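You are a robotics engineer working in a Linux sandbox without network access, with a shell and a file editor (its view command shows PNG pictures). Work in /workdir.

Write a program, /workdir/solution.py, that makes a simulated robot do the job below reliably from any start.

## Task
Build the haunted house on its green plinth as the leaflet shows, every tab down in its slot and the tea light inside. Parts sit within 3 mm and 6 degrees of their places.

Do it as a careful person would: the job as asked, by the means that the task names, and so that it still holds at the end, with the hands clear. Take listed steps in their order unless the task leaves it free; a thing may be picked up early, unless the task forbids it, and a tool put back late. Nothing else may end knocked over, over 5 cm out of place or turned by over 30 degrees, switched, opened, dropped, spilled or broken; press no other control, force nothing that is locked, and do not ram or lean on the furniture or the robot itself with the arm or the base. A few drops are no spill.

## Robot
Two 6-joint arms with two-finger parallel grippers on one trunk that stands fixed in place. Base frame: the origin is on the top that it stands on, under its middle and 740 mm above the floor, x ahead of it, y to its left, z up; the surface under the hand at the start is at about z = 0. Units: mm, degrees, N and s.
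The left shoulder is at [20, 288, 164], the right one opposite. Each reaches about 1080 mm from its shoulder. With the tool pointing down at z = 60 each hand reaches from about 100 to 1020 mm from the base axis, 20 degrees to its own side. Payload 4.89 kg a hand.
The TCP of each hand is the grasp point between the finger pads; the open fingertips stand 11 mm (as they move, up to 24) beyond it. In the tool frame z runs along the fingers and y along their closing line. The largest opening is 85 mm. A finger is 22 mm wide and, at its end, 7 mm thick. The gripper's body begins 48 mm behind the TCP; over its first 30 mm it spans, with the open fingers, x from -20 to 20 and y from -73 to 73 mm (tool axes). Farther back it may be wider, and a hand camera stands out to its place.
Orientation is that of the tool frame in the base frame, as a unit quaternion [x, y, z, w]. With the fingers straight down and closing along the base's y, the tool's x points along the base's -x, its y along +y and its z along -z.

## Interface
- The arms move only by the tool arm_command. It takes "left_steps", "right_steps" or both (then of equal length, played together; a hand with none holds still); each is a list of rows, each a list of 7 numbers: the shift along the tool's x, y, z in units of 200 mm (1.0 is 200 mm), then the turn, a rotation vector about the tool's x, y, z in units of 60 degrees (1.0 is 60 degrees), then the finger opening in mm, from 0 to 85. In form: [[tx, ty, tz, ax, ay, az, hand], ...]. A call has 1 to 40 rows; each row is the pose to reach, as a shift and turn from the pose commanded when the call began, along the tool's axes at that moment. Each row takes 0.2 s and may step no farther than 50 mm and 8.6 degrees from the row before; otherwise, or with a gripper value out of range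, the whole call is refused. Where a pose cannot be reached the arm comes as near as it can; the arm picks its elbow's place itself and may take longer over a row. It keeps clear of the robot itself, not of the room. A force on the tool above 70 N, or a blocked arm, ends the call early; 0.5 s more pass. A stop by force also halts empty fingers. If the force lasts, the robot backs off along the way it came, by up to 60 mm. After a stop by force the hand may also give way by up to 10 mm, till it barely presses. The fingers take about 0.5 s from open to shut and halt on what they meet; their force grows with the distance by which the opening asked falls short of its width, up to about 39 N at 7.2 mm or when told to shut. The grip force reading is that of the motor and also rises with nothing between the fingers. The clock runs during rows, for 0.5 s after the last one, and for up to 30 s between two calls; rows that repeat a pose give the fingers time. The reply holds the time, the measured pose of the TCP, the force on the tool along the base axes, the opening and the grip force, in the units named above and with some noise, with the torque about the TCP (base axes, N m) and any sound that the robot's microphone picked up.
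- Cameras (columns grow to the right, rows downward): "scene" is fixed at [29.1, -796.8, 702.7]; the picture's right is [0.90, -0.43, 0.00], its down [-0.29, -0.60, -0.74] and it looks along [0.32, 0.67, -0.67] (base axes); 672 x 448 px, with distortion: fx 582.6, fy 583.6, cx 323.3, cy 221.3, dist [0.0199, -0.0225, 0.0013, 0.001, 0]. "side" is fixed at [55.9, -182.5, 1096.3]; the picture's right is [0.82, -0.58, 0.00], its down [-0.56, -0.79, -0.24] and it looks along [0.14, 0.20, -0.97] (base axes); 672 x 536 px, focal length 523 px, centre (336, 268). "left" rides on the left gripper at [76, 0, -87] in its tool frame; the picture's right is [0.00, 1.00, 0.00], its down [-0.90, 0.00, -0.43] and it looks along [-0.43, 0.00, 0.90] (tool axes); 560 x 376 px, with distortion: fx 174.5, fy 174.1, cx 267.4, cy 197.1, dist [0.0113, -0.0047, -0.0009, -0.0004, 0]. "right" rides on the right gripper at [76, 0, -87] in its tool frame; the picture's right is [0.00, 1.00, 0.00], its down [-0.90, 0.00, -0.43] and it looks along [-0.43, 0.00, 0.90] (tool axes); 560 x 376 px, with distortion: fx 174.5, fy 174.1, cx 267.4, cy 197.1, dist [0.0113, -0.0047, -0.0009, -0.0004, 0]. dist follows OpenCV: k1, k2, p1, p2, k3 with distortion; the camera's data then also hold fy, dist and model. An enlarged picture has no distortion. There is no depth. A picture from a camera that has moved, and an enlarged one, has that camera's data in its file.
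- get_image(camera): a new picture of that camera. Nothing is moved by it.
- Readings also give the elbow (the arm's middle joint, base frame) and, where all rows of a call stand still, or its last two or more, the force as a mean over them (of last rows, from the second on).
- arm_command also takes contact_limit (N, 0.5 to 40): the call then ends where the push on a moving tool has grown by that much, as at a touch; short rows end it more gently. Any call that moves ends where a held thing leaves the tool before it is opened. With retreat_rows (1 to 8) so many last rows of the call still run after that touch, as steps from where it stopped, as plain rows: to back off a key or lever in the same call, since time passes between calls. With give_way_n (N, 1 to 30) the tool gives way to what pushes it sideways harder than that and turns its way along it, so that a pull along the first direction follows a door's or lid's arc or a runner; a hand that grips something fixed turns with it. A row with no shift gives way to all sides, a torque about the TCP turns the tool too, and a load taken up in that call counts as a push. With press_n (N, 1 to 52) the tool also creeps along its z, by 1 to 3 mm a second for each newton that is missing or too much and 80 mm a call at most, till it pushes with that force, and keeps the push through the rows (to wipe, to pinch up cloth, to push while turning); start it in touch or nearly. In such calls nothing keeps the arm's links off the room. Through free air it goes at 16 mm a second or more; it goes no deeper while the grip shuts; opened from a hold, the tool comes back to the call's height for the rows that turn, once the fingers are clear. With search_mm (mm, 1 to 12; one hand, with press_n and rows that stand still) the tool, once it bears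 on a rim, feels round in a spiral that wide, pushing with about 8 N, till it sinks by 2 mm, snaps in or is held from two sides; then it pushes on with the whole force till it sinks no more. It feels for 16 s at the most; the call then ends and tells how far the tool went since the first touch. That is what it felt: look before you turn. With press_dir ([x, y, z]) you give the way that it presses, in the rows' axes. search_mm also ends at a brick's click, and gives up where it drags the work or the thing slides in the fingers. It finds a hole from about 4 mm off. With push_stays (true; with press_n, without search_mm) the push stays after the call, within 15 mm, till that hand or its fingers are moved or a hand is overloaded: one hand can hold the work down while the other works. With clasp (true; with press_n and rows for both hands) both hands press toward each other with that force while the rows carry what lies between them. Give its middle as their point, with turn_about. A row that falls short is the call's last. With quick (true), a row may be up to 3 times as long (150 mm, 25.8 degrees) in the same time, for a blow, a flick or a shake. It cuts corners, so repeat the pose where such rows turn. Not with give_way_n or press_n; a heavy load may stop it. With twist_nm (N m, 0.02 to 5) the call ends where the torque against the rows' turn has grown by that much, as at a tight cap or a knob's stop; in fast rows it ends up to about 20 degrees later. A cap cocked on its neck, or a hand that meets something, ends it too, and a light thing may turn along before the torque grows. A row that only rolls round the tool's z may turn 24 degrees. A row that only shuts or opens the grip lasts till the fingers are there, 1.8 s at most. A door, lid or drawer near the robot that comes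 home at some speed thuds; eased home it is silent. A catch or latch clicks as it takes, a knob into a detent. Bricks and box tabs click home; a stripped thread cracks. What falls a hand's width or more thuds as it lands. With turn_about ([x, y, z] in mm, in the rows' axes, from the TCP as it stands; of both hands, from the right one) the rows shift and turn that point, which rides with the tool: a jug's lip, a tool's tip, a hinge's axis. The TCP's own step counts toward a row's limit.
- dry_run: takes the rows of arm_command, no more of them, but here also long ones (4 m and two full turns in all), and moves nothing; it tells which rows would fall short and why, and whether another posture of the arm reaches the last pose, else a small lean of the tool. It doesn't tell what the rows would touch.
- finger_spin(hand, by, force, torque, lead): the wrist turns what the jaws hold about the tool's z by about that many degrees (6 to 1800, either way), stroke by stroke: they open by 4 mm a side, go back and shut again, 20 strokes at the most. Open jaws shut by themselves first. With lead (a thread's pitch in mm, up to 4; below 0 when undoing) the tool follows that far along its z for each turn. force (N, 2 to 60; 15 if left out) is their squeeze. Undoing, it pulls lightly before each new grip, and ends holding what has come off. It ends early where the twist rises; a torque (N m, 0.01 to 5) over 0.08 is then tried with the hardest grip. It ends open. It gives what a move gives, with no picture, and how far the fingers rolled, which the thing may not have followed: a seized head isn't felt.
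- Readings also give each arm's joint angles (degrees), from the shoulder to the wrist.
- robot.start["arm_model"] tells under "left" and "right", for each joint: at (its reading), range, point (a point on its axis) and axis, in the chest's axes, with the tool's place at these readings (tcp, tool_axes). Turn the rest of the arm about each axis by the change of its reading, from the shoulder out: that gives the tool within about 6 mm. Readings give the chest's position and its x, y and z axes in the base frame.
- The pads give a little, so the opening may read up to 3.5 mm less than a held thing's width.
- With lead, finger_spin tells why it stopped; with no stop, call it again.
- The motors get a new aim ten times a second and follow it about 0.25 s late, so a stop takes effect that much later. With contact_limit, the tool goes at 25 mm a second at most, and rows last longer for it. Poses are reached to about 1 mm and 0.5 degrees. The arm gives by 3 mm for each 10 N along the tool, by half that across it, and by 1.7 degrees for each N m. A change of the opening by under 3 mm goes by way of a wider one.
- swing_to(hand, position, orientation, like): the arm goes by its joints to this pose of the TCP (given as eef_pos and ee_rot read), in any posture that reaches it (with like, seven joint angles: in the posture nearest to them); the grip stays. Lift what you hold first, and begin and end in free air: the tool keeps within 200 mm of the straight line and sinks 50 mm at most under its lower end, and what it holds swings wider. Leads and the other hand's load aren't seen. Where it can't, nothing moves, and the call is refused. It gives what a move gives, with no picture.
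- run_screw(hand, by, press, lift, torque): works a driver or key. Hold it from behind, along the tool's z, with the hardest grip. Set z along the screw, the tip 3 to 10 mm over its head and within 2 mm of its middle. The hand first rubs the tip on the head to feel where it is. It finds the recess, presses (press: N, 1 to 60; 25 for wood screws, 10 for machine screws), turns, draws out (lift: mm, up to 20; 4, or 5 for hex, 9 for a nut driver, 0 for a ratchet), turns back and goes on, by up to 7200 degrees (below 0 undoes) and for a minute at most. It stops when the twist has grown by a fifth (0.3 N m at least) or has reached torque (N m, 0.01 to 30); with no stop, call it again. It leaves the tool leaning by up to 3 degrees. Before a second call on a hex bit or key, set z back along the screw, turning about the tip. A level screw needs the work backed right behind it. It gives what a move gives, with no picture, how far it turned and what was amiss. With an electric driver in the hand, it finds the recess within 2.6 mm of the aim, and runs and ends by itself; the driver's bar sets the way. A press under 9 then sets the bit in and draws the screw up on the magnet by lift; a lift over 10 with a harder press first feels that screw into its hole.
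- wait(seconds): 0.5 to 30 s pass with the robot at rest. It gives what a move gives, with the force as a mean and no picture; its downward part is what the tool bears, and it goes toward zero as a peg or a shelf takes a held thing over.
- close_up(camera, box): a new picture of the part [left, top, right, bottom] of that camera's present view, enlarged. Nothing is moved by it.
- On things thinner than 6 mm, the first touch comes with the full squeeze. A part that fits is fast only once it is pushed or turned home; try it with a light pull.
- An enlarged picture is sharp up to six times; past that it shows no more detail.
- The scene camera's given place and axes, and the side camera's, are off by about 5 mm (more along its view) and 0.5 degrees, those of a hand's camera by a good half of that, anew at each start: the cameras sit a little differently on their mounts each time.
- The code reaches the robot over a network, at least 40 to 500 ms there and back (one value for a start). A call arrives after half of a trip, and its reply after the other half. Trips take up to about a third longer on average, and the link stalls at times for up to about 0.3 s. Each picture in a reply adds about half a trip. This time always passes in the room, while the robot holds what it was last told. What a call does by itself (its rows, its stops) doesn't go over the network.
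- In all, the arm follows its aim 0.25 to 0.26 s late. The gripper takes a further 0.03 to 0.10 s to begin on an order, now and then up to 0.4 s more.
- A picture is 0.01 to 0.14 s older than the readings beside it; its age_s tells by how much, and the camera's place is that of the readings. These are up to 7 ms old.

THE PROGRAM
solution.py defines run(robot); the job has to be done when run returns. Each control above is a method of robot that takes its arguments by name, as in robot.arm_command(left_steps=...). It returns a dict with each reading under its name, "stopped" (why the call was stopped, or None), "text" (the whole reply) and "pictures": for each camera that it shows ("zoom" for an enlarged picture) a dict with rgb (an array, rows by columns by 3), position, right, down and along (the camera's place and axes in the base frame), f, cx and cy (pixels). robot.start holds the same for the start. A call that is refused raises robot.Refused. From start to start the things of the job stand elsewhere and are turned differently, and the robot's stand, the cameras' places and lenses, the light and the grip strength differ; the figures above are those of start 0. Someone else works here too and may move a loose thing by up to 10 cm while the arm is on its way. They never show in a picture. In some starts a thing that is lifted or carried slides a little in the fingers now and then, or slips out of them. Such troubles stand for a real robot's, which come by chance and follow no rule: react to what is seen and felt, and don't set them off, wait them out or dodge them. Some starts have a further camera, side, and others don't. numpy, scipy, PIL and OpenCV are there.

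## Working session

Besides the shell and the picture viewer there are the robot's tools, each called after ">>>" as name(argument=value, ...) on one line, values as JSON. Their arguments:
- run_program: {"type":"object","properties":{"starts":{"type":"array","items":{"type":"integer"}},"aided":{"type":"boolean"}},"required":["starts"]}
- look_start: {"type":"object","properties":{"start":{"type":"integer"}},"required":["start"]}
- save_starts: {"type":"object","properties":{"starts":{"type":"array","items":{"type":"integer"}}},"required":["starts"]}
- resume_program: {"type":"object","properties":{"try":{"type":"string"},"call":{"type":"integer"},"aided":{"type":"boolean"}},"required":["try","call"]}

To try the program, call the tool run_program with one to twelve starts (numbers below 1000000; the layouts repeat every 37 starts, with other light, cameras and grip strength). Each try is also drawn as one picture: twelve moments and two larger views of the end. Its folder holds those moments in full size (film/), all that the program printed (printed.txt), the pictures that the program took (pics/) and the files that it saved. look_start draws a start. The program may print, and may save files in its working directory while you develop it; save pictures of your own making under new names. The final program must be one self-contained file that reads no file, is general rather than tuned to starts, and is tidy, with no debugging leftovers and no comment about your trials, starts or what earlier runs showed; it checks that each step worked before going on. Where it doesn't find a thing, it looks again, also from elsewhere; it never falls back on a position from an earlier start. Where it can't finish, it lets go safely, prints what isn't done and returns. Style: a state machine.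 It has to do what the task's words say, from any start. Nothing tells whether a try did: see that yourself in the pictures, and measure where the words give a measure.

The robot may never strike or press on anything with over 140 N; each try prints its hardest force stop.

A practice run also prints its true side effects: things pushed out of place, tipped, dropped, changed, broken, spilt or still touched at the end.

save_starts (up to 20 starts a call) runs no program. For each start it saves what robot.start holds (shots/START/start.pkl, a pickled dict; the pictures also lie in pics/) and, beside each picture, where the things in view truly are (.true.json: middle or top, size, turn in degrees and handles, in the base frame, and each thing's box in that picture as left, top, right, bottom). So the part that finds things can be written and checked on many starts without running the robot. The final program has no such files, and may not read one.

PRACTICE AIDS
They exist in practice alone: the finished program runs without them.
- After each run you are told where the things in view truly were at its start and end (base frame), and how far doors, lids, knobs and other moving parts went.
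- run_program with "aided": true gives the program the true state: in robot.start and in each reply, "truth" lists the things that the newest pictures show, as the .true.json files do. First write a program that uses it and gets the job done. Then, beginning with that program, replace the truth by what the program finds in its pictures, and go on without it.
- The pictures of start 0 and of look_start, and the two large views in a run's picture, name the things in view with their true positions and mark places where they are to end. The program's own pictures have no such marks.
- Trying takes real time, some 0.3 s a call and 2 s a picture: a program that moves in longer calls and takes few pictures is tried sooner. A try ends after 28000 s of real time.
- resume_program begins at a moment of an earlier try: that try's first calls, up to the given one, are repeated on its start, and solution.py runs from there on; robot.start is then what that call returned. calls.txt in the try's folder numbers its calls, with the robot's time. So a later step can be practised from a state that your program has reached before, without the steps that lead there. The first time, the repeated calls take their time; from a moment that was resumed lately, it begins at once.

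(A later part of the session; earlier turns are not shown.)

```bash
cd /workdir && cat src/p3_vision.py
```

```text
# ----------------------------------------------------------------------------------------------------------------------
# Vision
# ----------------------------------------------------------------------------------------------------------------------

LEAST_SUPPORT, LEAST_COUNT = 0.55, 12
CELL = 4.0
TABLE_X, TABLE_Y = np.arange(40, 580, CELL), np.arange(-680, 680, CELL)


def step_up(value, at, width):
    return 0.5 + 0.5 * np.tanh((value - at) / width)


def sample(image, pixels):
    pixels = pixels.astype(np.float32)
    return cv2.remap(image, pixels[..., 0], pixels[..., 1], cv2.INTER_LINEAR, borderMode=cv2.BORDER_REPLICATE)


def behind(spheres, eye, points):
    """Which points are hidden from the eye by spheres, given as rows of centre and radius."""
    rays, centres = points - eye, spheres[:, :3] - eye
    along = unit(rays) @ centres.T
    hidden = (along > 0) & (along < length(rays)[:, None])
    hidden &= dot(centres, centres) - along ** 2 < (spheres[:, 3] + 1) ** 2
    return hidden[:, length(centres) > 35].any(1)


@dataclass(eq=False)
class Camera:
    """What is known of a hand camera: its pose on the tool, and the colour in which it shows the table's wood."""
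    mount: np.ndarray
    wood: np.ndarray = field(default_factory=lambda: np.array([185.0, 140.0, 95.0]))


class Picture:
    """An enlarged picture, with the tool's pose and the robot's spheres at the time when it was taken."""

    def __init__(self, data, camera, tool, spheres):
        self.rgb = np.asarray(data["rgb"], np.float32)
        self.focal, self.centre = data["f"], np.array([data["cx"], data["cy"]]) - 0.5
        self.size = np.array(self.rgb.shape[1::-1])
        self.camera, self.tool, self.spheres = camera, tool, spheres
        self._layers = {}

    @property
    def pose(self):
        return self.tool @ self.camera.mount

    def project(self, points, pose=None):
        local = apply(inverse(self.pose if pose is None else pose), points)
        return self.centre + self.focal * local[..., :2] / np.maximum(local[..., 2:], 1.0)

    def shows(self, points, border=3):
        """Which points lie within the picture and not behind the robot."""
        pixels = self.project(points)
        shown = ((pixels > border) & (pixels < self.size - 1 - border)).all(-1)
        shown[shown] = ~behind(self.spheres, self.pose[:3, 3], points[shown])
        return shown

    def likeness_at(self, colour, points, bodies):
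        """How well the picture fits a colour at those of the points that neither robot nor bodies hide."""
        seen = self.shows(points) & ~np.any([body.hides(self.pose[:3, 3], points) for body in bodies], 0)
        return self.read(colour, 0, self.project(points)[None])[0, seen, 3]

    def mask(self, bodies):
        """An image that is 0 where the bodies may show, and 1 elsewhere."""
        mask = np.ones(self.rgb.shape[:2], np.float32)
        for body in bodies:
            if self.shows(body.points).any():
                cv2.fillConvexPoly(mask, cv2.convexHull(self.project(body.points).astype(np.int32)), 0.0)
        return cv2.erode(mask, np.ones((5, 5)))

    def likeness(self, colour):
        """How well each pixel fits a colour, from 0 to 1."""
        balanced = cv2.GaussianBlur(self.rgb, (0, 0), 0.7) * (np.array([185, 140, 95]) / self.camera.wood)
        r, g, b = np.log(balanced + 6).transpose(2, 0, 1)
        neutral = step_up(b - r, -0.42, 0.08) * step_up(g - b, -0.2, 0.06) * step_up(r - g, -0.1, 0.05)
        return {"green": lambda: step_up(g - np.maximum(r, b), 0.1, 0.06),
                "purple": lambda: step_up(b - g, 0.22, 0.08) * step_up(r - g, 0.05, 0.06),
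                "orange": lambda: step_up(r - g, 0.55, 0.07) * step_up(g - b, 0.2, 0.1),
                "dark": lambda: np.maximum(step_up(-np.maximum(r, b), -3.75, 0.15), neutral * step_up(-g, -4.65, 0.12)),
                "grey": lambda: neutral * step_up(g, 3.9, 0.15),
                "white": lambda: neutral * step_up(g, 4.5, 0.15),
                None: lambda: np.ones_like(g)}[colour]()

    def _layer(self, colour, blur):
        """Three channels of tone and one of likeness to a colour, as bytes; the more blurred, the smaller."""
        if (colour, blur) not in self._layers:
            if blur:
                shrink = max(int(blur / 1.4), 1)
                layer = cv2.resize(self._layer(colour, 0), self.size // shrink, interpolation=cv2.INTER_AREA)
                layer = cv2.GaussianBlur(layer, (0, 0), blur / shrink)
            else:
                layer = np.rint(255 * np.dstack([np.sqrt(self.rgb / 255), self.likeness(colour)])).astype(np.uint8)
            self._layers[colour, blur] = layer
        return self._layers[colour, blur]

    def read(self, colour, blur, pixels):
        """Tone and likeness to a colour at a grid of pixels, from 0 to 1."""
        layer = self._layer(colour, blur)
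        return sample(layer, (pixels + 0.5) * (layer.shape[1::-1] / self.size) - 0.5) * np.float32(1 / 255)


class Sight:
    """The edges of a body that a picture shows, and how they move in it when the body moves in its own frame."""

    def __init__(self, picture, body, others):
        self.picture, eye, axes = picture, picture.pose[:3, 3], body.pose[:3, :3]
        points = body.points
        tangents, first, second = (body.shape.edges[:, k] @ axes.T for k in (1, 2, 3))
        faces = np.c_[dot(first, eye - points), dot(second, eye - points)] > 0
        seen = faces.any(1) & picture.shows(points) & (np.abs(dot(tangents, unit(eye - points))) < 0.995)
        seen &= ~faces.all(1) | (dot(first, second) < 0.9)
        for other in [body, *others]:
            if seen.any() and segment_distance(other.centre, eye, body.centre) < other.shape.radius + body.shape.radius:
                seen[seen] = ~other.hides(eye, points[seen])
        self.local, self.colours = body.shape.points[seen], body.shape.colours[seen]
        self.outline = ~faces[seen].all(1)
        self.scale = picture.focal / max(apply(inverse(picture.pose), body.centre)[2], 30.0)
        points = points[seen]
        self.pixels = picture.project(points)

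        def motion(direction):
            return (picture.project(points + 0.01 * direction) - self.pixels) / 0.01

        self.tangents = unit(motion(tangents[seen]))
        normals = self.tangents[:, ::-1] * (1, -1)
        outward = motion(second[seen] + first[seen] * self.outline[:, None])
        self.normals = normals * np.where(dot(normals, outward) < 0, -1, 1)[:, None]
        turns = [np.radians(np.cross(axis, points - body.pose[:3, 3])) for axis in axes.T]
        self.jacobian = np.stack([motion(direction) for direction in [*axes.T, *turns]])

    def _read(self, pixels, blur):
        """The layers at pixels whose last but one axis runs over the edge points."""
        values = np.zeros(pixels.shape[:-1] + (4,), np.float32)
        for colour in set(self.colours):
            chosen = self.colours == colour
            values[:, chosen] = self.picture.read(colour, blur, pixels[:, chosen])
        return values

    def agreement(self, moves, blur_mm):
        """For each small move of the body, how much contrast and right colour its edges would lie on."""
        blur = 2 ** (round(2 * np.log2(np.clip(blur_mm * self.scale, 0.7, 16))) / 2)
        pixels = self.pixels + np.tensordot(moves, self.jacobian, 1)
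        inner, outer = (self._read(pixels + side * (blur + 0.5) * self.normals, blur) for side in (-1, 1))
        contrast = np.tanh(length((inner - outer)[..., :3]) / 0.15)
        return (contrast * (0.3 + 0.7 * inner[..., 3]) + self.outline * (inner - outer)[..., 3]).sum(1)

    def measure(self, reach_mm):
        """For each edge point, how far along its normal the picture's edge lies (pixels), and how sure that is."""
        reach = max(reach_mm * self.scale, 1.5)
        steps = np.arange(-reach - 4, reach + 4, 0.25)
        lines = self.pixels + steps[:, None, None] * self.normals
        profiles = np.mean([self._read(lines + aside * self.tangents, 0) for aside in (-1.5, 0, 1.5)], 0)
        slope = length(gaussian_filter1d(profiles[..., :3], 3.0, axis=0, order=1)) * 4
        peaks = (slope > np.roll(slope, 1, 0)) & (slope >= np.roll(slope, -1, 0)) & (np.abs(steps) < reach)[:, None]
        strength = peaks * np.tanh(slope / 0.06) * (0.4 + 0.6 * np.roll(profiles[..., 3], 10, 0))
        best = np.clip((strength * np.exp(-(steps[:, None] / reach) ** 2)).argmax(0), 1, len(steps) - 2)
        index = np.arange(len(best))
        before, peak, after = (slope[best + k, index] for k in (-1, 0, 1))
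        offsets = steps[best] + 0.125 * np.clip((before - after) / (before - 2 * peak + after - 1e-9), -1, 1)
        return offsets, strength[best, index]


@dataclass
class Match:
    """A fitted pose. Support is the share of its visible outline that the pictures confirm, count the number of
    points on that outline, and sharpness how exactly all its visible edges lie on those of the pictures."""
    pose: np.ndarray
    support: float = 0.0
    count: int = 0
    sharpness: float = 0.0

    def __bool__(self):
        return bool(self.support > LEAST_SUPPORT and self.count >= LEAST_COUNT)


def sights_of(shape, pose, pictures, others):
    sights = [Sight(picture, Body(shape, pose), others) for picture in pictures]
    return [sight for sight in sights if len(sight.pixels) > 3]


def judge(shape, pose, pictures, others=()):
    """How well the pictures agree with a shape at a pose."""
    found, exact = [[0.0]], [[0.0]]
    for sight in sights_of(shape, pose, pictures, others):
        offsets, strengths = sight.measure(0.8)
        found.append(np.minimum(2 * strengths, 1)[sight.outline])
        exact.append(np.minimum(2 * strengths, 1) * np.exp(-offsets ** 2 / (0.5 + (0.35 * sight.scale) ** 2)))
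    found = np.concatenate(found)
    return Match(pose, found.mean(), len(found) - 1, np.concatenate(exact).mean())


def roam(shape, guess, pictures, spread, others, random):
    """A rough fit, by drawing poses ever closer round the best ones so far, in ever sharper pictures."""
    pose, doubt = guess, np.diag(spread ** 2)
    blur = max(spread[:3].max(), np.radians(spread[3:].max()) * shape.radius / 2) / 2
    while blur > 0.3 and (sights := sights_of(shape, pose, pictures, others)):
        count = sum(len(sight.pixels) for sight in sights)
        moved, mean = untwist(inverse(guess) @ pose), np.zeros(6)
        for _ in range(4):
            moves = random.multivariate_normal(mean, doubt, 300)
            score = sum(sight.agreement(moves, blur) for sight in sights) / count
            best = moves[np.argsort(0.004 * (((moves + moved) / spread) ** 2).sum(1) - score)[:30]]
            mean, doubt = best.mean(0), 0.25 * doubt + 0.75 * np.cov(best.T)
        pose, blur, doubt = pose @ twist(mean), blur / 2, 2 * doubt + np.diag((spread / 12) ** 2)
    return pose


def polish(shape, guess, pose, pictures, spread, others):
    """Takes a nearly right pose to where its edges lie best on those of the pictures."""
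    for reach in (1.5, 1.0, 0.7):
        sights = sights_of(shape, pose, pictures, others)
        if not sights:
            break
        rows = np.concatenate([dot(sight.jacobian, sight.normals).T for sight in sights])
        offsets, weights = np.concatenate([sight.measure(reach) for sight in sights], 1)
        moved, move = untwist(inverse(guess) @ pose), np.zeros(6)
        for width in (3.0, 1.5, 0.7, 0.5, 0.5):
            weighted = rows.T * weights ** 2 / (1 + ((offsets - rows @ move) / width) ** 2)
            move = np.linalg.solve(weighted @ rows + np.diag(spread ** -2.0), weighted @ offsets - moved / spread ** 2)
        pose = pose @ twist(move)
    return judge(shape, pose, pictures, others)


def fit(shape, guess, pictures, spread, others=(), reaches=(0.35, 0.7, 1.0, 1.0)):
    """Fits a shape's edges to pictures. Spread is the guess's doubt along and about the shape's own axes."""
    spread, random = np.maximum(spread, 1e-3), np.random.default_rng(0)
    rough = [guess, *(roam(shape, guess, pictures, reach * spread, others, random) for reach in reaches)]
    matches = [polish(shape, guess, pose, pictures, spread, others) for pose in rough]
    return max(matches, key=lambda m: m.sharpness - 0.003 * ((untwist(inverse(guess) @ m.pose) / spread) ** 2).sum())


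def calibrate(plinth, pictures, cameras):
    """Corrects the plinth's pose and the cameras' mounts from all pictures together; says whether that worked."""
    spread = np.r_[8, 8, 4, 0.3, 0.3, 3, np.tile([3, 3, 3, 0.4, 0.4, 0.4], len(cameras))]
    seen = []
    for picture in pictures:
        match = fit(PLINTH, plinth.pose, [picture], np.array([6, 6, 5, 0.5, 0.5, 2]))
        if match:
            sight = Sight(picture, Body(PLINTH, match.pose), ())
            offsets, weights = sight.measure(0.8)
            weights /= (1 + (offsets / 0.5) ** 2) * np.sqrt(len(weights) / 20)
            seen.append((sight, sight.pixels + offsets[:, None] * sight.normals, weights))
    if any(sum(sight.picture.camera is camera for sight, _, _ in seen) < 3 for camera in cameras):
        return False

    def unpack(values):
        mounts = {camera: CAMERA_MOUNT @ twist(six) for camera, six in zip(cameras, values[6:].reshape(-1, 6))}
        return plinth.pose @ twist(values[:6]), mounts

    def residuals(values):
        pose, mounts = unpack(values)
        errors = [values / spread]
        for sight, pixels, weights in seen:
            picture = sight.picture
            projected = picture.project(apply(pose, sight.local), picture.tool @ mounts[picture.camera])
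            errors.append(weights * dot(projected - pixels, sight.normals))
        return np.concatenate(errors)

    plinth.pose, mounts = unpack(least_squares(residuals, 0 * spread, x_scale=spread).x)
    for camera in cameras:
        camera.mount = mounts[camera]
    return True


class ColourMap:
    """How much of each colour a set of pictures shows over the table, level by level, apart from known bodies."""

    LEVEL_HEIGHT, BORDER = 6.0, 60

    def __init__(self, pictures, known):
        self.pictures, self._levels = pictures, {}
        self.masks = [picture.mask(known) for picture in pictures]

    def level(self, colour, level):
        if (colour, level) not in self._levels:
            grid = np.stack(np.meshgrid(TABLE_X, TABLE_Y, self.LEVEL_HEIGHT * (level + 0.5), indexing="ij"), -1)[:, :, 0]
            total, count = 0.0, 0.2
            for picture, mask in zip(self.pictures, self.masks):
                pixels = picture.project(grid)
                shown = np.kron(picture.shows(grid[::2, ::2]), np.ones((2, 2)))[:len(grid)] * sample(mask, pixels)
                total, count = total + shown * picture.read(colour, 1.5, pixels)[..., 3], count + shown
            self._levels[colour, level] = np.pad(total / count, self.BORDER).astype(np.float32)
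        return self._levels[colour, level]

    def search(self, shape, rest, count):
        """Scores and poses of the best places for a shape that lies as at rest, but shifted and turned on the table."""
        random, probes = np.random.default_rng(0), []
        coloured = [prism for prism in shape.prisms if prism.colour]
        for prism in coloured:
            inside = apply(prism.frame, random.uniform(prism.low, prism.high, (600, 3)))
            inside = apply(rest, inside[shape.distance(inside) < 0])
            around = apply(prism.frame, random.uniform(prism.low - 16, prism.high + 16, (600, 3)))
            around = apply(rest, around[(shape.distance(around) > 7) & (shape.distance(around) < 16)])
            for points, sign in ((inside, 1), (around, -1)):
                points = points[points[:, 2] > 0][:120 // len(coloured) + 20]
                probes += [(prism.colour, point, sign / len(points) / len(coloured)) for point in points]
        yaws = np.arange(0, 360, np.clip(np.degrees(7 / shape.radius), 3, 20))
        scores = np.zeros((len(yaws), len(TABLE_X), len(TABLE_Y)), np.float32)
        for score, yaw in zip(scores, yaws):
            cells = np.rint(apply(turn(z=yaw), [point for _, point, _ in probes]) / CELL).astype(int) + self.BORDER
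            for (colour, point, weight), (i, j, _) in zip(probes, cells):
                level = self.level(colour, int(point[2] // self.LEVEL_HEIGHT))
                score += weight * level[i:i + len(TABLE_X), j:j + len(TABLE_Y)]
        places = []
        for _ in range(count):
            k, i, j = np.unravel_index(scores.argmax(), scores.shape)
            places.append((float(scores[k, i, j]), shift(TABLE_X[i], TABLE_Y[j]) @ turn(z=yaws[k]) @ rest))
            alike = np.abs((yaws - yaws[k] + 180) % 360 - 180) < (25 if shape.radius > 30 else 181)
            scores[alike, max(i - 6, 0):i + 7, max(j - 6, 0):j + 7] = -1
        return places
```

```bash
cd /workdir && cat src/p4_model.py src/p5_hand.py
```

```text
# ----------------------------------------------------------------------------------------------------------------------
# The robot's own shape and kinematics
# ----------------------------------------------------------------------------------------------------------------------

UP = np.array([0.0, 0.0, 1.0])
DOWN = turn(y=180)  # the tool with its fingers straight down, closing along y
CAMERA_MOUNT = shift(76, 0, -87) @ turn(y=-25.48) @ turn(z=90)
UPPER_ARM, FOREARM, WRIST_LINK, WRIST_TO_TCP = 425.0, 392.0, 100.0, 242.0
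SHOULDER_OFFSET, FOREARM_OFFSET, WRIST_OFFSET = 138.0, 7.0, 134.0
GUARDS, GUARD_RADIUS = np.array([(0, 55, -31), (0, -55, -31), (69, 0, -107)], float), 33.0
LINK_BERTHS = [0.0, 70.0, 88.0, 88.0, 60.0, 60.0, 60.0]  # how far things have to be from each link, from the foot on
POLE = [(np.array([0.0, 0.0, 0.0]), np.array([0.0, 0.0, 90.0]), 55.0),
        (np.array([0.0, 0.0, 100.0]), np.array([-230.0, 0.0, 900.0]), 35.0)]


def fingertip(opening):
    """How far the fingertips stand beyond the TCP."""
    return np.sqrt(57.5 ** 2 - (opening / 2 - 5.7) ** 2) - 33.0


def gripper_spheres(opening):
    """Rows of centre and radius, in the tool frame, that cover fingers, gripper, camera and the last link."""
    tip, inner = fingertip(opening), opening / 2
    knuckle, coupler = np.array([inner + 24, tip - 53]), np.array([55 + 0.11 * opening, -68 - 0.26 * opening])
    finger = [(x, inner + 3.6, tip - 3.6, 3.6) for x in (-7.5, 0, 7.5)]
    finger += [(x, inner + 6.5, tip - back, 6.8) for x in (-4.5, 4.5) for back in (11, 22, 33)]
    finger += [(x, inner + 8, tip - 47, 9) for x in (-10, 10)]
    finger += [(x, *(knuckle + t * (coupler - knuckle)), 10) for x in (-7, 7) for t in np.linspace(0, 1, 4)]
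    finger += [(0, 22, -80, 22), (-44, 6, -96, 16), (-44, 6, -114, 16)]
    trunk = [(0, 0, -64, 20), (80, 0, -100, 21), (55, 0, -117, 11)]
    trunk += [(0, 0, -back, 40) for back in (122, 150, 180, 210, 242, 268)]
    return np.array(finger + [(x, -y, z, r) for x, y, z, r in finger] + trunk, float)


def tool_pose(position, yaw=0.0, lean=(0.0, 0.0)):
    """The tool pointing down, turned by yaw and then leant by a level rotation vector."""
    return shift(*position) @ turn(*lean) @ turn(z=yaw) @ DOWN


def yaw_and_lean(pose):
    back = -pose[:3, 2]
    lean = unit(np.cross(UP, back)) * np.degrees(np.arccos(np.clip(back[2], -1, 1)))
    return yaw_of(turn(*-lean) @ pose @ DOWN), lean[:2]


def line(start, end, step=25.0, extra_turn=0.0):
    """Poses on the straight way from start to end, the end included; the yaw goes the short way plus extra_turn."""
    (yaw0, lean0), (yaw1, lean1) = yaw_and_lean(start), yaw_and_lean(end)
    change = (yaw1 - yaw0 + 180) % 360 - 180 + extra_turn
    count = int(max(length(end[:3, 3] - start[:3, 3]) / step, (abs(change) + length(lean1 - lean0)) * 6 / step)) + 1
    t = np.arange(1, count + 1)[:, None] / count
    leans = Rotation.from_rotvec(np.c_[lean0 + t * (lean1 - lean0), 0 * t], degrees=True)
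    poses = np.tile(np.eye(4), (count, 1, 1))
    poses[:, :3, :3] = (leans * Rotation.from_rotvec(UP * (yaw0 + t * change), degrees=True)).as_matrix() @ DOWN[:3, :3]
    poses[:, :3, 3] = start[:3, 3] + t * (end[:3, 3] - start[:3, 3])
    return poses


class Posture:
    """Where an arm's links are for each of a series of tool poses, elbow up. Side is 1 on the left, -1 on the right."""

    def __init__(self, side, poses, opening, load=None):
        self.poses = poses = np.reshape(poses, (-1, 4, 4))
        base = np.array([60.0, 420.0 * side, 164.0])
        along = poses[:, :3, 2]
        wrist = poses[:, :3, 3] - WRIST_TO_TCP * along
        reach = np.maximum(length((wrist - base)[:, :2]), WRIST_OFFSET)
        heading = np.arctan2(wrist[:, 1] - base[1], wrist[:, 0] - base[0]) + side * np.arcsin(WRIST_OFFSET / reach)
        ahead = np.stack([np.cos(heading), np.sin(heading), 0 * heading], -1)
        left = np.cross(UP, ahead)
        inward, link = -side * left, unit(np.cross(along, left))
        first_wrist = wrist - WRIST_LINK * link
        out, up = dot(first_wrist - base, ahead), first_wrist[:, 2] - base[2]
        span = np.hypot(out, up)
        rise = np.arctan2(up, out) + np.arccos(np.clip(
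            (UPPER_ARM ** 2 + span ** 2 - FOREARM ** 2) / (2 * UPPER_ARM * span), -1, 1))
        elbow = base + UPPER_ARM * (np.cos(rise)[:, None] * ahead + np.sin(rise)[:, None] * UP)
        bend = np.degrees(np.arccos(np.clip(
            (span ** 2 - UPPER_ARM ** 2 - FOREARM ** 2) / (2 * UPPER_ARM * FOREARM), -1, 1)))
        forearm_end = first_wrist - (WRIST_OFFSET - FOREARM_OFFSET) * inward
        forearm = unit(forearm_end - elbow - FOREARM_OFFSET * inward)
        pitch = (np.degrees(np.arctan2(dot(np.cross(link, forearm), left), dot(link, forearm))) + 180) % 360 - 90
        swing = np.degrees(np.arccos(np.clip(dot(along, inward), -1, 1)))
        self.roll = np.degrees(np.arctan2(dot(poses[:, :3, 1], link), -dot(poses[:, :3, 0], link)))
        self.joint_room = np.min([
            reach - WRIST_OFFSET - 15, 125 - np.abs(np.degrees(heading)), 165 - np.degrees(rise), bend - 15, 158 - bend,
            pitch + 55, 260 - pitch, swing - 20, 160 - swing, 170 - np.abs(self.roll)], 0)

        base = np.broadcast_to(base, wrist.shape)
        shoulder = base + SHOULDER_OFFSET * inward
        self.trunk = [(base - 164 * UP, base + 20 * UP, 60.0), (base, shoulder + 10 * inward, 63.0),
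                      (shoulder, elbow + SHOULDER_OFFSET * inward, 52.0)]
        self.limbs = [(elbow + (SHOULDER_OFFSET + 10) * inward, elbow + FOREARM_OFFSET * inward, 60.0),
                      (elbow + FOREARM_OFFSET * inward, forearm_end, 42.0),
                      (forearm_end - 15 * inward, first_wrist, 42.0), (first_wrist - 20 * link, wrist, 42.0)]
        cargo = np.insert(load.points[::4], 3, 2.0, axis=1) if load else np.zeros((0, 4))
        spheres = np.concatenate([cargo, gripper_spheres(opening)])
        self.hand = np.einsum("nij,sj->nsi", poses[:, :3, :3], spheres[:, :3]) + poses[:, None, :3, 3]
        self.hand_radii = spheres[:, 3]
        self.guards = np.einsum("nij,sj->nsi", poses[:, :3, :3], GUARDS) + poses[:, None, :3, 3]
        self.guarded = [(base - 164 * UP, base - 117 * UP, 72.0), self.trunk[2]]
        links = self.trunk + self.limbs
        counts = [3, 4, 10, 4, 11, 5, 4]
        self.arm = np.concatenate([np.linspace(a, b, n, axis=1) for (a, b, _), n in zip(links, counts)], 1)
        self.arm_radii = np.repeat([radius for _, _, radius in links], counts)
        self.spheres = np.concatenate([self.hand, self.arm], 1)
        self.radii = np.r_[self.hand_radii, self.arm_radii]
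        self.berths = np.r_[1.15 * self.hand_radii, np.repeat(LINK_BERTHS, counts)]
        self.balls = np.c_[self.spheres[0], self.radii][len(cargo):]

    @staticmethod
    def _gap(centres, radii, capsules):
        gaps = [segment_distance(centres, a[..., None, :], b[..., None, :]) - radii - r for a, b, r in capsules]
        return np.min(gaps, (0, 2))

    def _trunk_gap(self, arm):
        """The hand's gap to an arm's trunk. The robot keeps a wide berth there round the fingers and the camera."""
        return np.minimum(self._gap(self.hand, self.hand_radii, arm.trunk) + 8,
                          self._gap(self.guards, GUARD_RADIUS, arm.guarded))

    def own_room(self):
        """For each pose, what is left of the joints' ranges and of the gaps to the arm's own links and the pole."""
        front = self.hand_radii < 30
        return np.min([3 * self.joint_room, self._trunk_gap(self) - 22,
                       self._gap(self.hand[:, front], self.hand_radii[front], self.limbs[:2]) - 22,
                       self._gap(self.spheres, self.radii, POLE) - 15], 0)

    def gap_to(self, other):
        """For each pose, the gap to another arm that stands in a single posture."""
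        links = np.minimum(self._gap(self.spheres, self.radii, other.trunk + other.limbs), self._trunk_gap(other) + 3)
        near = length(self.spheres - other.hand[0].mean(0)) < 400
        gaps = np.full(near.shape, 100.0)
        gaps[near] = (length(self.spheres[near][:, None] - other.hand[0]) - other.hand_radii).min(1)
        return np.minimum(links, (gaps - np.where(near, self.radii, 0)).min(1))


# ----------------------------------------------------------------------------------------------------------------------
# The hands
# ----------------------------------------------------------------------------------------------------------------------

class Setback(Exception):
    """A step did not go as planned."""


class Hand:
    """One arm with its gripper and camera. Its load is the held body, posed in the tool frame."""

    def __init__(self, robot, name, side):
        self.robot, self.name, self.side = robot, name, side
        self.camera, self.load, self.other = Camera(CAMERA_MOUNT), None, None
        view = robot.start["pictures"][name]
        self.view_focal, self.view_centre = view["f"], np.array([view["cx"], view["cy"]])
        self.view_size = np.array(np.shape(view["rgb"])[1::-1])
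        self.read(robot.start)
        self.aim, self.grip, self.blocked = self.pose, min(self.opening, 85.0), False

    def read(self, reply):
        self.pose = shift(*reply[self.name + "_eef_pos"])
        self.pose[:3, :3] = Rotation.from_quat(reply[self.name + "_ee_rot"]).as_matrix()
        self.opening = reply[self.name + "_opening"]
        self.force = np.array(reply[self.name + "_ft_force"])

    @property
    def posture(self):
        return self.posture_at(self.pose)

    def posture_at(self, poses):
        return Posture(self.side, poses, np.clip(self.opening, 0, 85), self.load)

    @property
    def held(self):
        """The load as a body of the scene."""
        return Body(self.load.shape, self.pose @ self.load.pose)

    def gap_to_other(self, posture):
        return posture.gap_to(self.other.posture)

    def rows(self, poses):
        moves = [untwist(inverse(self.aim) @ pose) for pose in poses]
        return [[*map(float, move[:3] / 200), *map(float, move[3:] / 60), float(self.grip)] for move in moves]

    def reaches(self, poses):
        """Whether the arm would get through these poses, without moving it."""
        return "fall short" not in self.robot.dry_run(**{self.name + "_steps": self.rows(poses)})["text"]

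    def command(self, poses, **options):
        """One call of the arm; says whether it ran to its end."""
        try:
            reply = self.robot.arm_command(**{self.name + "_steps": self.rows(poses)}, **options)
        except self.robot.Refused as refusal:
            raise Setback(f"a move was refused: {refusal}") from refusal
        self.read(reply)
        self.other.read(reply)
        self.blocked = "blocked" in (reply["stopped"] or "")
        error = untwist(inverse(poses[-1]) @ self.pose)
        arrived = not reply["stopped"] and length(error[:3]) < 7 and length(error[3:]) < 2
        self.aim = poses[-1] @ twist(0.1 * error) if arrived and "press_n" not in options else self.pose
        for hand in (self, self.other):
            if hand.load and hand.opening < 2.0:
                hand.load = None
                raise Setback("it slipped out of the fingers")
        return arrived

    def follow(self, poses, **options):
        """Goes through the poses, in as many calls as that takes; says whether it got to the last."""
        poses = list(poses)
        while poses:
            count = 1
            while count < min(len(poses), 38) and length(untwist(inverse(self.aim) @ poses[count])[3:]) < 100:
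                count += 1
            start, rows, poses = self.aim, poses[:count], poses[count:]
            if not self.command(rows + rows[-1:] * (not poses), **options):
                if self.blocked:
                    self.retrace([start, *rows])
                    raise Setback("the arm met something")
                return False
        return True

    def retrace(self, way):
        """Goes back a little along a way on which the arm was stopped."""
        reached = np.argmin([length(untwist(inverse(self.pose) @ pose)) for pose in way])
        self.command(line(self.aim, way[max(reached - 3, 0)]))

    def move(self, target, step=25.0, **options):
        return self.follow(line(self.aim, target, step), **options)

    def settle(self, target, tolerance):
        """Closes in on a pose that is nearly reached."""
        for attempt in range(4):
            if length(self.pose[:3, 3] - target[:3, 3]) < tolerance:
                break
            self.move(shift(z=0.2 * (-1) ** attempt) @ target, 5.0)

        self.grip = opening
        self.command([self.aim] * 3)

    def let_go(self, opening, back):
        """Opens the fingers and draws them back; says whether they came clear."""
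        self.load = None
        self.set_grip(opening)
        return self.move(self.aim @ shift(z=-back), 12)

    def press_down(self, force, rows, **options):
        """Creeps down until it pushes with the force."""
        along = [float(value) for value in self.aim[:3, :3].T @ -UP]
        self.command([self.aim] * rows, press_n=force, press_dir=along, **options)

    def bear_down(self, force):
        """Goes on pressing down until the force is felt."""
        for _ in range(3):
            if self.force[2] < 0.7 * force:
                self.press_down(force, 6)

    def photograph(self, points, margin=10.0):
        """An enlarged picture of the part of the view that holds these points."""
        local = apply(inverse(self.pose @ self.camera.mount), points)
        depth = np.maximum(local[:, 2:], 30.0)
        pixels = self.view_centre + self.view_focal * local[:, :2] / depth
        low = np.clip((pixels - margin * self.view_focal / depth).min(0), 0, self.view_size)
        high = np.clip((pixels + margin * self.view_focal / depth).max(0), 0, self.view_size)
        size = np.ceil(self.view_size * np.clip(((high - low) / self.view_size).max(), 1 / 6, 1))
        corner = np.clip((low + high - size) // 2, 0, self.view_size - size)
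        reply = self.robot.close_up(camera=self.name, box=[int(v) for v in (*corner, *(corner + size))])
        spheres = np.concatenate([self.posture.balls, self.other.posture.balls])
        return Picture(reply["pictures"]["zoom"], self.camera, self.pose, spheres)
```

```bash
cd /workdir && cat src/p6_scene.py src/p7_grasp.py
```

```text
# ----------------------------------------------------------------------------------------------------------------------
# The scene, and moving through it
# ----------------------------------------------------------------------------------------------------------------------

TRAVEL_HEIGHT = 310.0
ARM_GAP, LEAST_ARM_GAP = 32.0, 25.0
# Places for the left hand that leave the other arm ever more room, each with the trouble of getting there.
HOMES = [(0.0, (400, 300, 330)), (0.7, (400, 540, 330)), (1.2, (300, 700, 330)), (1.5, (260, 150, 550)),
         (1.8, (120, 230, 440))]
# Both from the middle of the leaflet's foot: the leaning sheet, and the wall behind it with its cupboard.
LEAFLET = Shape(Prism(rectangle(420, 297, 0, 148.5), 2, "white", shift(z=5) @ turn(y=30) @ turn(z=90)))
WALL = Shape(Prism([(195, 0), (300, 0), (300, 990), (-90, 990), (-90, 790), (195, 790)], 1600))
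CLOTHS = [Shape(*(Prism([(-100, 0), (100, 0), (50, 125), (-50, 125)], 130, colour, turn(z=yaw)) for yaw in (0, 90)))
          for colour in ("purple", "orange")]


@dataclass(eq=False)
class Stand(Body):
    """The plinth or a holder, with the seats of the parts that stand in it."""
    seats: dict = field(default_factory=dict)

    @property
    def loaded_shape(self):
        parts = [prism.moved(seat) for kind, seat in self.seats.items() for prism in kind.shape.prisms]
        return Shape(*self.shape.prisms, *parts)


class Scene:
    """Where things are known to be. A body without a pose is lost or in a hand."""

    def __init__(self):
        self.table = 0.0
        self.plinth = Stand(PLINTH)
        self.stands = [self.plinth, *(Stand(HOLDER, seats=dict(seats)) for seats in HOLDER_SEATS)]
        self.parts = {kind: Body(kind.shape) for kind in STEPS}
        self.leaflet, self.wall = Body(LEAFLET), Body(WALL)
        self.cloths = [Body(shape) for shape in CLOTHS]

    def kit(self, without=None):
        return [body for body in [*self.stands, *self.parts.values()] if body.pose is not None and body is not without]

    def obstacles(self, without=None):
        return self.kit(without) + [body for body in (self.leaflet, self.wall, *self.cloths) if body.pose is not None]

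    def seat(self, kind):
        return self.plinth.pose @ kind.seat

    def stand_of(self, kind):
        return next((stand for stand in self.stands if kind in stand.seats), None)

    def put_stand(self, stand, pose):
        stand.pose = pose
        for kind, seat in stand.seats.items():
            self.parts[kind].pose = pose @ seat

    def take_out(self, kind, pose=None):
        """Notes that a part stands in no slot any more."""
        for stand in self.stands:
            stand.seats.pop(kind, None)
        self.parts[kind].pose = pose

    def gaps(self, centres, radii, without=None):
        """For each row of spheres, the least gap to the table and the things on it, up to 40 mm."""
        gaps = np.minimum(centres[..., 2] - radii - self.table, 40.0)
        for body in self.obstacles(without):
            near = length(centres - body.centre) - radii < body.shape.radius + 40
            if near.any():
                reach = np.broadcast_to(radii, near.shape)[near]
                gaps[near] = np.minimum(gaps[near], body.distance(centres[near]) - reach)
        return gaps.min(-1)

    def room(self, posture, without=None):
        """For each pose, the least room that arm and load have."""
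        moving = posture.berths > 0
        gaps = self.gaps(posture.spheres[:, moving], posture.berths[moving], without)
        return np.minimum(gaps, posture.own_room() + 5)


def usual_stops(hand, start, target):
    """Lists of poses to pass through from one pose to another, the plainest and lowest first."""
    lowest = max(start[2, 3], target[2, 3])
    highest = max(lowest, TRAVEL_HEIGHT)
    heights = np.linspace(lowest, highest, 4) if hand.load else [highest]
    overs = [[at_height(start, height), at_height(target, height)] for height in heights]
    middle = (start[:3, 3] + target[:3, 3]) / 2
    homes = [tool_pose([max(middle[0], 370), middle[1], highest]), tool_pose([400, 220 * hand.side, highest + 30])]
    return [[], *overs, *([overs[-1][0], home, overs[-1][1]] for home in homes)]


def roundabout_stops(start, target):
    """Lists of poses for where the usual ways are barred."""
    random = np.random.default_rng(0)
    for _ in range(60):
        first, last = (shift(z=random.uniform(0, max(260 - pose[2, 3], 0))) @ pose for pose in (start, target))
        middle = (first, last)[random.integers(2)].copy()
        middle[:3, 3] = (first + last)[:3, 3] / 2 + random.normal(0, (70, 70, 40))
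        yield [first, middle, last]


def way_through(hand, stops):
    """Close-set poses from a hand's aim through the stops, turning the way round that keeps its wrist in range."""
    way = [hand.aim[None]]
    for stop in stops:
        if np.abs(stop - way[-1][-1]).max() > 1e-6:
            legs = [line(way[-1][-1], stop, 13.0, extra) for extra in (0, 360, -360)]
            way.append(min(legs, key=lambda leg: np.abs(np.diff(
                hand.posture_at(np.concatenate([way[-1][-1:], leg])).roll)).sum()))
    return np.concatenate(way)


def paced(way, room, stride):
    """The poses of a way to send to the arm: all of them near things and at corners, and fewer in free air."""
    slow = room < 15
    slow[1:-1] |= length(np.diff(way[:, :3, 3], 2, axis=0)) > 1
    kept = [0]
    for k in range(1, len(way)):
        if slow[k - 1:k + 2].any() or k - kept[-1] == stride or k == len(way) - 1:
            kept.append(k)
    return way[kept]


class Driver:
    """Takes the hands through the scene, clear of it and of each other."""

    def __init__(self, scene):
        self.scene = scene

    def route(self, hand, target, past=None):
        """The plainest way to the target that has room, also beside a posture of the other arm if one is given."""
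        usual, ranked = usual_stops(hand, hand.aim, target), []
        for rank, stops in enumerate([*usual, *roundabout_stops(hand.aim, target)]):
            if ranked and (min(ranked)[0] < 1 or rank >= len(usual) and min(ranked)[0] < rank / 4 + 4):
                break
            way = way_through(hand, [*stops, target])
            posture = hand.posture_at(way)
            room = self.scene.room(posture)
            distance = np.minimum(length(way[:, :3, 3] - way[0, :3, 3]), length(way[:, :3, 3] - way[-1, :3, 3]))
            wanted = np.minimum(np.minimum(room[0], room[-1]) + 0.2 * distance - 1, 15)
            apart = posture.gap_to(past or hand.other.posture)
            blocked = apart.min() < min(ARM_GAP, apart[0], max(apart[-1], LEAST_ARM_GAP))
            if room.min() > min(room[0], 1) - 1 and not (blocked and past):
                cost = max((wanted - room).max(), 0) + 3 * blocked + 0.1 * rank
                ranked.append((cost, rank, paced(way, room, 2 if hand.load else 3)))
        return min(ranked)[2] if ranked else None

    def parking(self, hand, swept):
        """Poses of a hand that keep its arm clear of the other arm's postures, the handiest first."""
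        places = [*itertools.product((260, 340, 430), (230, 320, 420, 540, 700), (330, 440)), *dict(HOMES).values()]
        poses = [tool_pose([x, y * hand.side, z], yaw) for x, y, z in places for yaw in (0, yaw_and_lean(hand.aim)[0])]
        room = self.scene.room(hand.posture_at(np.array(poses)))
        ranked = []
        for pose in itertools.compress(poses, room > 8):
            gap = swept.gap_to(hand.posture_at(pose)).min()
            if gap > LEAST_ARM_GAP:
                ranked.append((length(untwist(inverse(hand.aim) @ pose)) - 12 * min(gap, 80), len(ranked), pose))
        return [pose for _, _, pose in sorted(ranked)]

    def make_way(self, hand, poses):
        """Moves the other arm if it stands where this hand's arm has to go; says whether the way is free."""
        swept = hand.posture_at(poses)
        return (hand.gap_to_other(swept).min() > ARM_GAP + 8
                or any(self.go_alone(hand.other, pose) for pose in self.parking(hand.other, swept)[:6])
                or hand.gap_to_other(swept).min() > LEAST_ARM_GAP)

    def go_alone(self, hand, target):
        """Takes a hand to a pose in free air while the other stays as it stands; says whether it got there."""
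        way = self.route(hand, target, hand.other.posture)
        return way is not None and hand.follow(way[1:])

    def go(self, hand, target, then=()):
        """The same, but the other arm makes way, also for the poses that are to follow."""
        way = self.route(hand, target)
        if way is None:
            return False
        if self.make_way(hand, np.array([*way, *then])):
            return hand.follow(way[1:])
        return self.make_way(hand, np.array([hand.aim, target, *then])) and self.go_alone(hand, target)

    def rest(self, hand):
        self.go(hand, tool_pose([380, 300 * hand.side, 340]))

    def open_to(self, hand, opening):
        """Sets the fingers of an empty hand, at a place where they have room to move."""
        if abs(hand.opening - opening) > 2:
            sweep = [Posture(hand.side, hand.aim, each) for each in np.linspace(hand.opening, opening, 5)]
            if min(self.scene.room(posture)[0] for posture in sweep) < 3:
                self.rest(hand)
            hand.set_grip(opening)
        if abs(hand.opening - opening) > 5:
            raise Setback("the fingers do not move freely")

    def face(self, hand, points, slants, distance, asides=(0, 50, -50), earlier=(), facing=None, without=None,
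             beside=None):
        """Takes a hand's camera to a good view of the points: unlike the earlier pictures, and along facing.

        Beside lists poses that the other arm needs room for, first that of the picture; it is then not moved."""
        centre, poses, rays = (points.min(0) + points.max(0)) / 2, [], []
        for azimuth, slant, aside in itertools.product(range(0, 360, 20), slants, asides):
            rays.append(apply(turn(z=azimuth) @ turn(y=slant), UP))
            pose = turn(z=azimuth + 180) @ turn(y=-max(slant - 22, 0)) @ turn(z=aside) @ DOWN
            poses.append(shift(*(centre + distance * rays[-1] - apply(pose, CAMERA_MOUNT[:3, 3]))) @ pose)
        poses, rays, alone = np.array(poses), np.array(rays), beside is not None
        posture = hand.posture_at(poses)
        room = self.scene.room(posture)
        others = [hand.other.posture_at(pose) for pose in (*(beside if alone else ()), hand.other.pose)]
        apart = np.min([posture.gap_to(other) for other in others], 0) > ARM_GAP + 8
        score = np.minimum(room, 25) / 50 + 0.4 * apart - np.abs(posture.roll - hand.posture.roll) / 500
        score -= length(poses[:, :3, 3] - hand.pose[:3, 3]) / 800
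        if facing is not None:
            score += 3 * np.minimum(np.abs(rays @ facing), 0.6)
        if earlier:
            before = unit(np.array([picture.pose[:3, 3] for picture in earlier]) - centre)
            score += 2 * np.minimum(length(rays[:, None] - before).min(1), 0.9)
        usable = np.flatnonzero((room > 8) & (apart | (not alone)))
        usable = usable[np.argsort(-score[usable])][:60]
        points, bodies = points[::len(points) // 40 + 1], self.scene.obstacles(without)
        for k in usable:
            eye = centre + distance * rays[k]
            hidden = [body.hides(eye, points) for body in bodies
                      if segment_distance(body.centre, eye, centre) < body.shape.radius + 60]
            hidden.append(behind(np.c_[posture.arm[k], posture.arm_radii], eye, points))
            if alone or apart[k]:
                hidden.append(behind(others[0].balls, eye, points))
            score[k] -= 4 * np.any(hidden, 0).mean()
        go = self.go_alone if alone else self.go
        return any(go(hand, poses[k]) for k in usable[np.argsort(-score[usable])][:10])


# ----------------------------------------------------------------------------------------------------------------------
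# Choosing how to hold a part
# ----------------------------------------------------------------------------------------------------------------------

PAD = np.array([(x, 0.0, -back) for x in np.linspace(-10.5, 10.5, 15) for back in np.arange(0.5, 35, 1.5)])
MOST_LEAN = 62.0
HANDOVER_COST = 2.5
HANDOVER_BACK = 90.0


@dataclass(eq=False)
class Grasp:
    """The tool's pose in a part's frame, the width held, the opening to come with and how deep the fingers go."""
    pose: np.ndarray
    width: float
    opening: float
    depth: float
    cost: float = 0.0


def grasp_at(kind, hold, tip):
    """The grasp whose fingertips end at a pose in the frame of a hold, if the pads bear and the gripper is clear."""
    width = 2 * hold.half
    bearing = PAD[hold.outline_distance(apply(tip, PAD)) < 0]
    if len(bearing) < 7:
        return None
    pose, spheres = hold.frame @ tip @ shift(z=-fingertip(width)), gripper_spheres(width)
    ends = np.array(list(itertools.product(np.linspace(-11, 11, 9), (-width / 2 - 2, width / 2 + 2), [0])))
    if kind.shape.distance(apply(hold.frame @ tip, ends)).min() < 1.2:
        return None
    if (kind.shape.distance(apply(pose, spheres[:, :3])) - spheres[:, 3] < np.where(spheres[:, 3] < 8, -0.8, 2)).any():
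        return None
    points = apply(inverse(hold.frame @ tip), kind.shape.points)
    passed = points[(np.abs(points[:, 0]) < 13) & (points[:, 2] < 0.5)]
    widest = max(width, 2 * np.abs(passed[:, 1]).max(initial=0))
    if widest > 77:
        return None
    firmness = np.sqrt(bearing.var(0).sum()) / np.sqrt(PAD.var(0).sum())
    middle = apply(hold.frame @ tip, bearing.mean(0))
    cost = -2 * np.log(firmness) + length(middle[:2]) / 15 + abs(bearing[:, 0].mean()) / 8 + middle[2] / 300
    return Grasp(pose, width, min(widest + 18, 85), -passed[:, 2].min(initial=0), cost)


@functools.cache
def grasps_of(kind):
    grasps = []
    for hold in kind.holds:
        middle = (hold.low + hold.high) / 2
        for angle, aside in itertools.product(range(0, 360, 15), (-14, -7, 0, 7, 14)):
            axis = shift(*middle) @ turn(y=angle) @ shift(aside) @ DOWN
            reach = np.arange(-90, 90, 0.5)
            across = apply(axis, np.stack(np.broadcast_arrays(np.linspace(-11, 11, 12)[:, None], 0, reach), -1))
            inside = reach[(hold.outline_distance(across) < 0).any(0)]
            for depth in (4.5, 6.5, 8.5, 11, 14, 19, 26, 34, 44, 56):
                if len(inside) and depth < np.ptp(inside) + 4:
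                    grasps.append(grasp_at(kind, hold, axis @ shift(z=inside[0] + depth)))
    grasps = [grasp for grasp in grasps if grasp]
    grasps += [replace(grasp, pose=grasp.pose @ turn(z=180)) for grasp in grasps]
    turns = kind.variants(np.eye(4))
    return list({min(map(tuple, (turns @ grasp.pose).round(2).reshape(-1, 16))): grasp for grasp in grasps}.values())


def lean_cost(tools):
    lean = np.degrees(np.arccos(np.clip(-tools[..., 2, 2], -1, 1)))
    return np.where(lean < MOST_LEAN, lean / 40, np.inf)


def ways_near(tool, grasp):
    """The poses through which a hand comes to a grasp or leaves it, empty or with the part."""
    backs = [tool @ shift(z=-back) for back in (12, 25, grasp.depth + 25)]
    return np.array([tool, *backs, *(shift(z=lift) @ tool for lift in (20, 45, 80, 130))])


def gripper_gap(first, second):
    """The least gap between two grippers that come to, hold and leave the same part."""
    def swept(grasp):
        stages = [(0, grasp.width), (0, grasp.opening), (15, grasp.opening), (35, grasp.opening)]
        spheres = np.concatenate([gripper_spheres(opening) - (0, 0, back, 0) for back, opening in stages])
        return apply(grasp.pose, spheres[:, :3]), spheres[:, 3]

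    (centres, radii), (other_centres, other_radii) = swept(first), swept(second)
    return (cdist(centres, other_centres) - radii[:, None] - other_radii).min()


def alike(tool, other):
    return length(tool[:3, 3] - other[:3, 3]) < 20 and np.abs(tool - other)[:3, :3].max() < 0.24


def shortfall(room, wanted=8.0):
    return np.maximum(wanted - room, 0) ** 2 / 40


@functools.cache
def parked(side, x, y, z):
    return Posture(side, tool_pose([x, y * side, z]), 85)


def detour_cost(side, swept, most):
    """What it takes to have the other arm out of the way of an arm's postures."""
    best = np.inf
    for cost, place in HOMES:
        if cost < min(best, most):
            gap = swept.gap_to(parked(-side, *place)).min()
            best = min(best, cost + shortfall(gap, ARM_GAP + 2) if gap > LEAST_ARM_GAP + 1 else np.inf)
    return best


@dataclass(eq=False)
class Plan:
    """Which hand takes a part and how, and the part's pose at that moment."""
    cost: float
    hand: Hand = None
    grasp: Grasp = None
    pose: np.ndarray = None
    direct: bool = True

    def __bool__(self):
        return self.hand is not None


class Planner:
    """Finds grasps that have room both where a part is and where it has to go."""

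    def __init__(self, scene, hands):
        self.scene, self.hands = scene, hands

    def holding(self, hand, kind, grasp, pose, most=np.inf, least_room=1.5, tried=()):
        """The plan to hold a part at that variant of a pose which costs least, if it costs less than most.

        Tried lists the side and the tool's pose of earlier attempts; it costs more to do the like again."""
        variants, body, best = kind.variants(pose), self.scene.parts[kind], Plan(np.inf)
        variants = variants[lean_cost(variants @ grasp.pose) < most]
        if not len(variants):
            return best
        tools = variants @ grasp.pose
        shut = Posture(hand.side, tools, grasp.width)
        tight = self.scene.room(shut, body)
        costs = lean_cost(tools) + np.abs(shut.roll) / 900
        costs[(tight < least_room) | (shut.own_room() < 0)] = np.inf
        costs += [2.0 * sum(side == hand.side and alike(tool, other) for side, other in tried) for tool in tools]
        for k in np.argsort(costs + shortfall(tight)):
            if costs[k] + shortfall(tight[k]) >= most:
                break
            swept = Posture(hand.side, ways_near(tools[k], grasp), grasp.opening)
            wide = self.scene.room(swept, body)
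            cost = costs[k] + shortfall(min(tight[k], wide[0])) + shortfall(wide[1:].min()) / 2
            if wide[0] > least_room and wide[1:].min() > (least_room + 1.5) / 2 and cost < most:
                cost += detour_cost(hand.side, swept, most - cost)
                if cost < most:
                    best, most = Plan(cost, hand, grasp, variants[k]), cost
        return best

    def seating(self, hand, kind, grasp, most=np.inf):
        return self.holding(hand, kind, grasp, self.scene.seat(kind), most)

    @staticmethod
    def candidates(kind, poses):
        """A part's grasps with the least that each can cost at these poses, the cheapest first."""
        grasps = grasps_of(kind)
        tools, costs = np.array([grasp.pose for grasp in grasps]), np.array([grasp.cost for grasp in grasps])
        for pose in poses:
            costs += lean_cost(kind.variants(pose)[:, None] @ tools).min(0)
        return [(costs[k], grasps[k]) for k in np.argsort(costs) if np.isfinite(costs[k])]

    def picking(self, kind, tried):
        """The best plan to pick a part up: to take it straight to its seat, or to hand it over on the way."""
        source, best = self.scene.parts[kind].pose, Plan(np.inf)
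        for direct, poses, extra in ((True, [source, self.scene.seat(kind)], 0.0), (False, [source], HANDOVER_COST)):
            ahead = 0.3  # how much more than its least a plan is taken to cost
            for (least, grasp), hand in itertools.product(self.candidates(kind, poses), self.hands):
                if least + extra + ahead >= best.cost:
                    break
                cost = grasp.cost + extra + 0.3 * (hand.side * source[1, 3] < 0)
                plan = self.holding(hand, kind, grasp, source, best.cost - cost, -2.5, tried)
                if not plan:
                    continue
                cost += plan.cost
                sequel = (self.seating if direct else self.handover)(hand, kind, grasp, best.cost - cost)
                if sequel:
                    best = replace(plan, cost=cost + sequel.cost, direct=direct)
                    ahead = max(0.3, (plan.cost + sequel.cost) * (not direct) - 1.5)
        return best

    def handover(self, giver, kind, held, most=np.inf):
        """The best plan for the other hand to take a part over in the air, if it costs less than most."""
        best = Plan(most)
        for least, grasp in self.candidates(kind, [self.scene.seat(kind)]):
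            if least >= best.cost - 0.5:
                break
            turned = [replace(grasp, pose=pose @ grasp.pose) for pose in kind.variants(np.eye(4))]
            gap, grasp = max(((gripper_gap(held, each), each) for each in turned), key=lambda pair: pair[0])
            cost = grasp.cost + shortfall(gap, 12) if gap > 4 else np.inf
            if cost < best.cost:
                cost += self.seating(giver.other, kind, grasp, best.cost - cost).cost
            if cost < best.cost and (pose := self.meeting(giver, kind, held, grasp)) is not None:
                best = Plan(cost, giver.other, grasp, pose)
        return best

    def meeting(self, giver, kind, held, grasp):
        """A pose of the part at which both hands can hold it, low and over free table if that can be."""
        backs = -held.pose[:3, 2], -grasp.pose[:3, 2]
        upward, toward_giver = unit(backs[0] + backs[1]), unit(backs[0] - backs[1])
        level = shift()
        level[:3, :3] = np.cross(toward_giver, upward), toward_giver, upward
        turns = np.array([turn(z=heading + 90 - 90 * giver.side) @ turn(x=lean) @ level @ shift(*-kind.shape.centre)
                          for heading in (0, 30, -30, 60, -60) for lean in (0, 20, -20)])
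        places = np.array(list(itertools.product((260, 330, 400), range(-210, 211, 70), (110, 170, 250))), float)
        poses = np.concatenate([shift(*place) @ turns for place in places])
        costs = np.repeat(places[:, 2] / 100 + np.abs(places[:, 1]) / 400
                          + np.maximum(200 - length((places - self.scene.plinth.centre)[:, :2]), 0) / 50, len(turns))
        load, back = Body(kind.shape, inverse(held.pose)), shift(z=-HANDOVER_BACK)
        stages = [(giver.side, held.pose, held.opening, load), (-giver.side, grasp.pose, grasp.opening, None),
                  (giver.side, held.pose @ back, held.opening, None), (-giver.side, grasp.pose @ back, grasp.opening, None)]
        for side, tool, opening, cargo in stages:
            room = self.scene.room(Posture(side, poses @ tool, opening, cargo), self.scene.parts[kind])
            poses, costs = poses[room > 12], (costs + shortfall(room, 25) / 4)[room > 12]
            if not len(poses):
                return None
        for pose in poses[np.argsort(costs)][:40]:
            gives, takes, left, comes = (Posture(side, pose @ tool, opening, cargo) for side, tool, opening, cargo in stages)
            if min(comes.gap_to(gives), left.gap_to(takes)) > ARM_GAP + 4:
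                return pose
        return None

    def setting_down(self, hand):
        """Poses of a hand that hold its load just over free table, the best first."""
        held = hand.held
        lowest = min(held.points[:, 2].min(), (hand.posture.hand[0, :, 2] - hand.posture.hand_radii).min())
        moves = np.array([(x - held.centre[0], y - held.centre[1], self.scene.table + 30 - lowest)
                          for x in range(160, 421, 30) for y in range(-560, 561, 30)])
        poses = np.array([shift(*move) @ hand.pose for move in moves])
        low = np.repeat(held.points[None, ::6], len(moves), 0) + moves[:, None]
        low[..., 2] = self.scene.table + 45
        costs = length(moves[:, :2]) / 30 - np.minimum(self.scene.room(hand.posture_at(poses)), 27)
        return poses[np.argsort(costs - self.scene.gaps(low, 0.0))]
```

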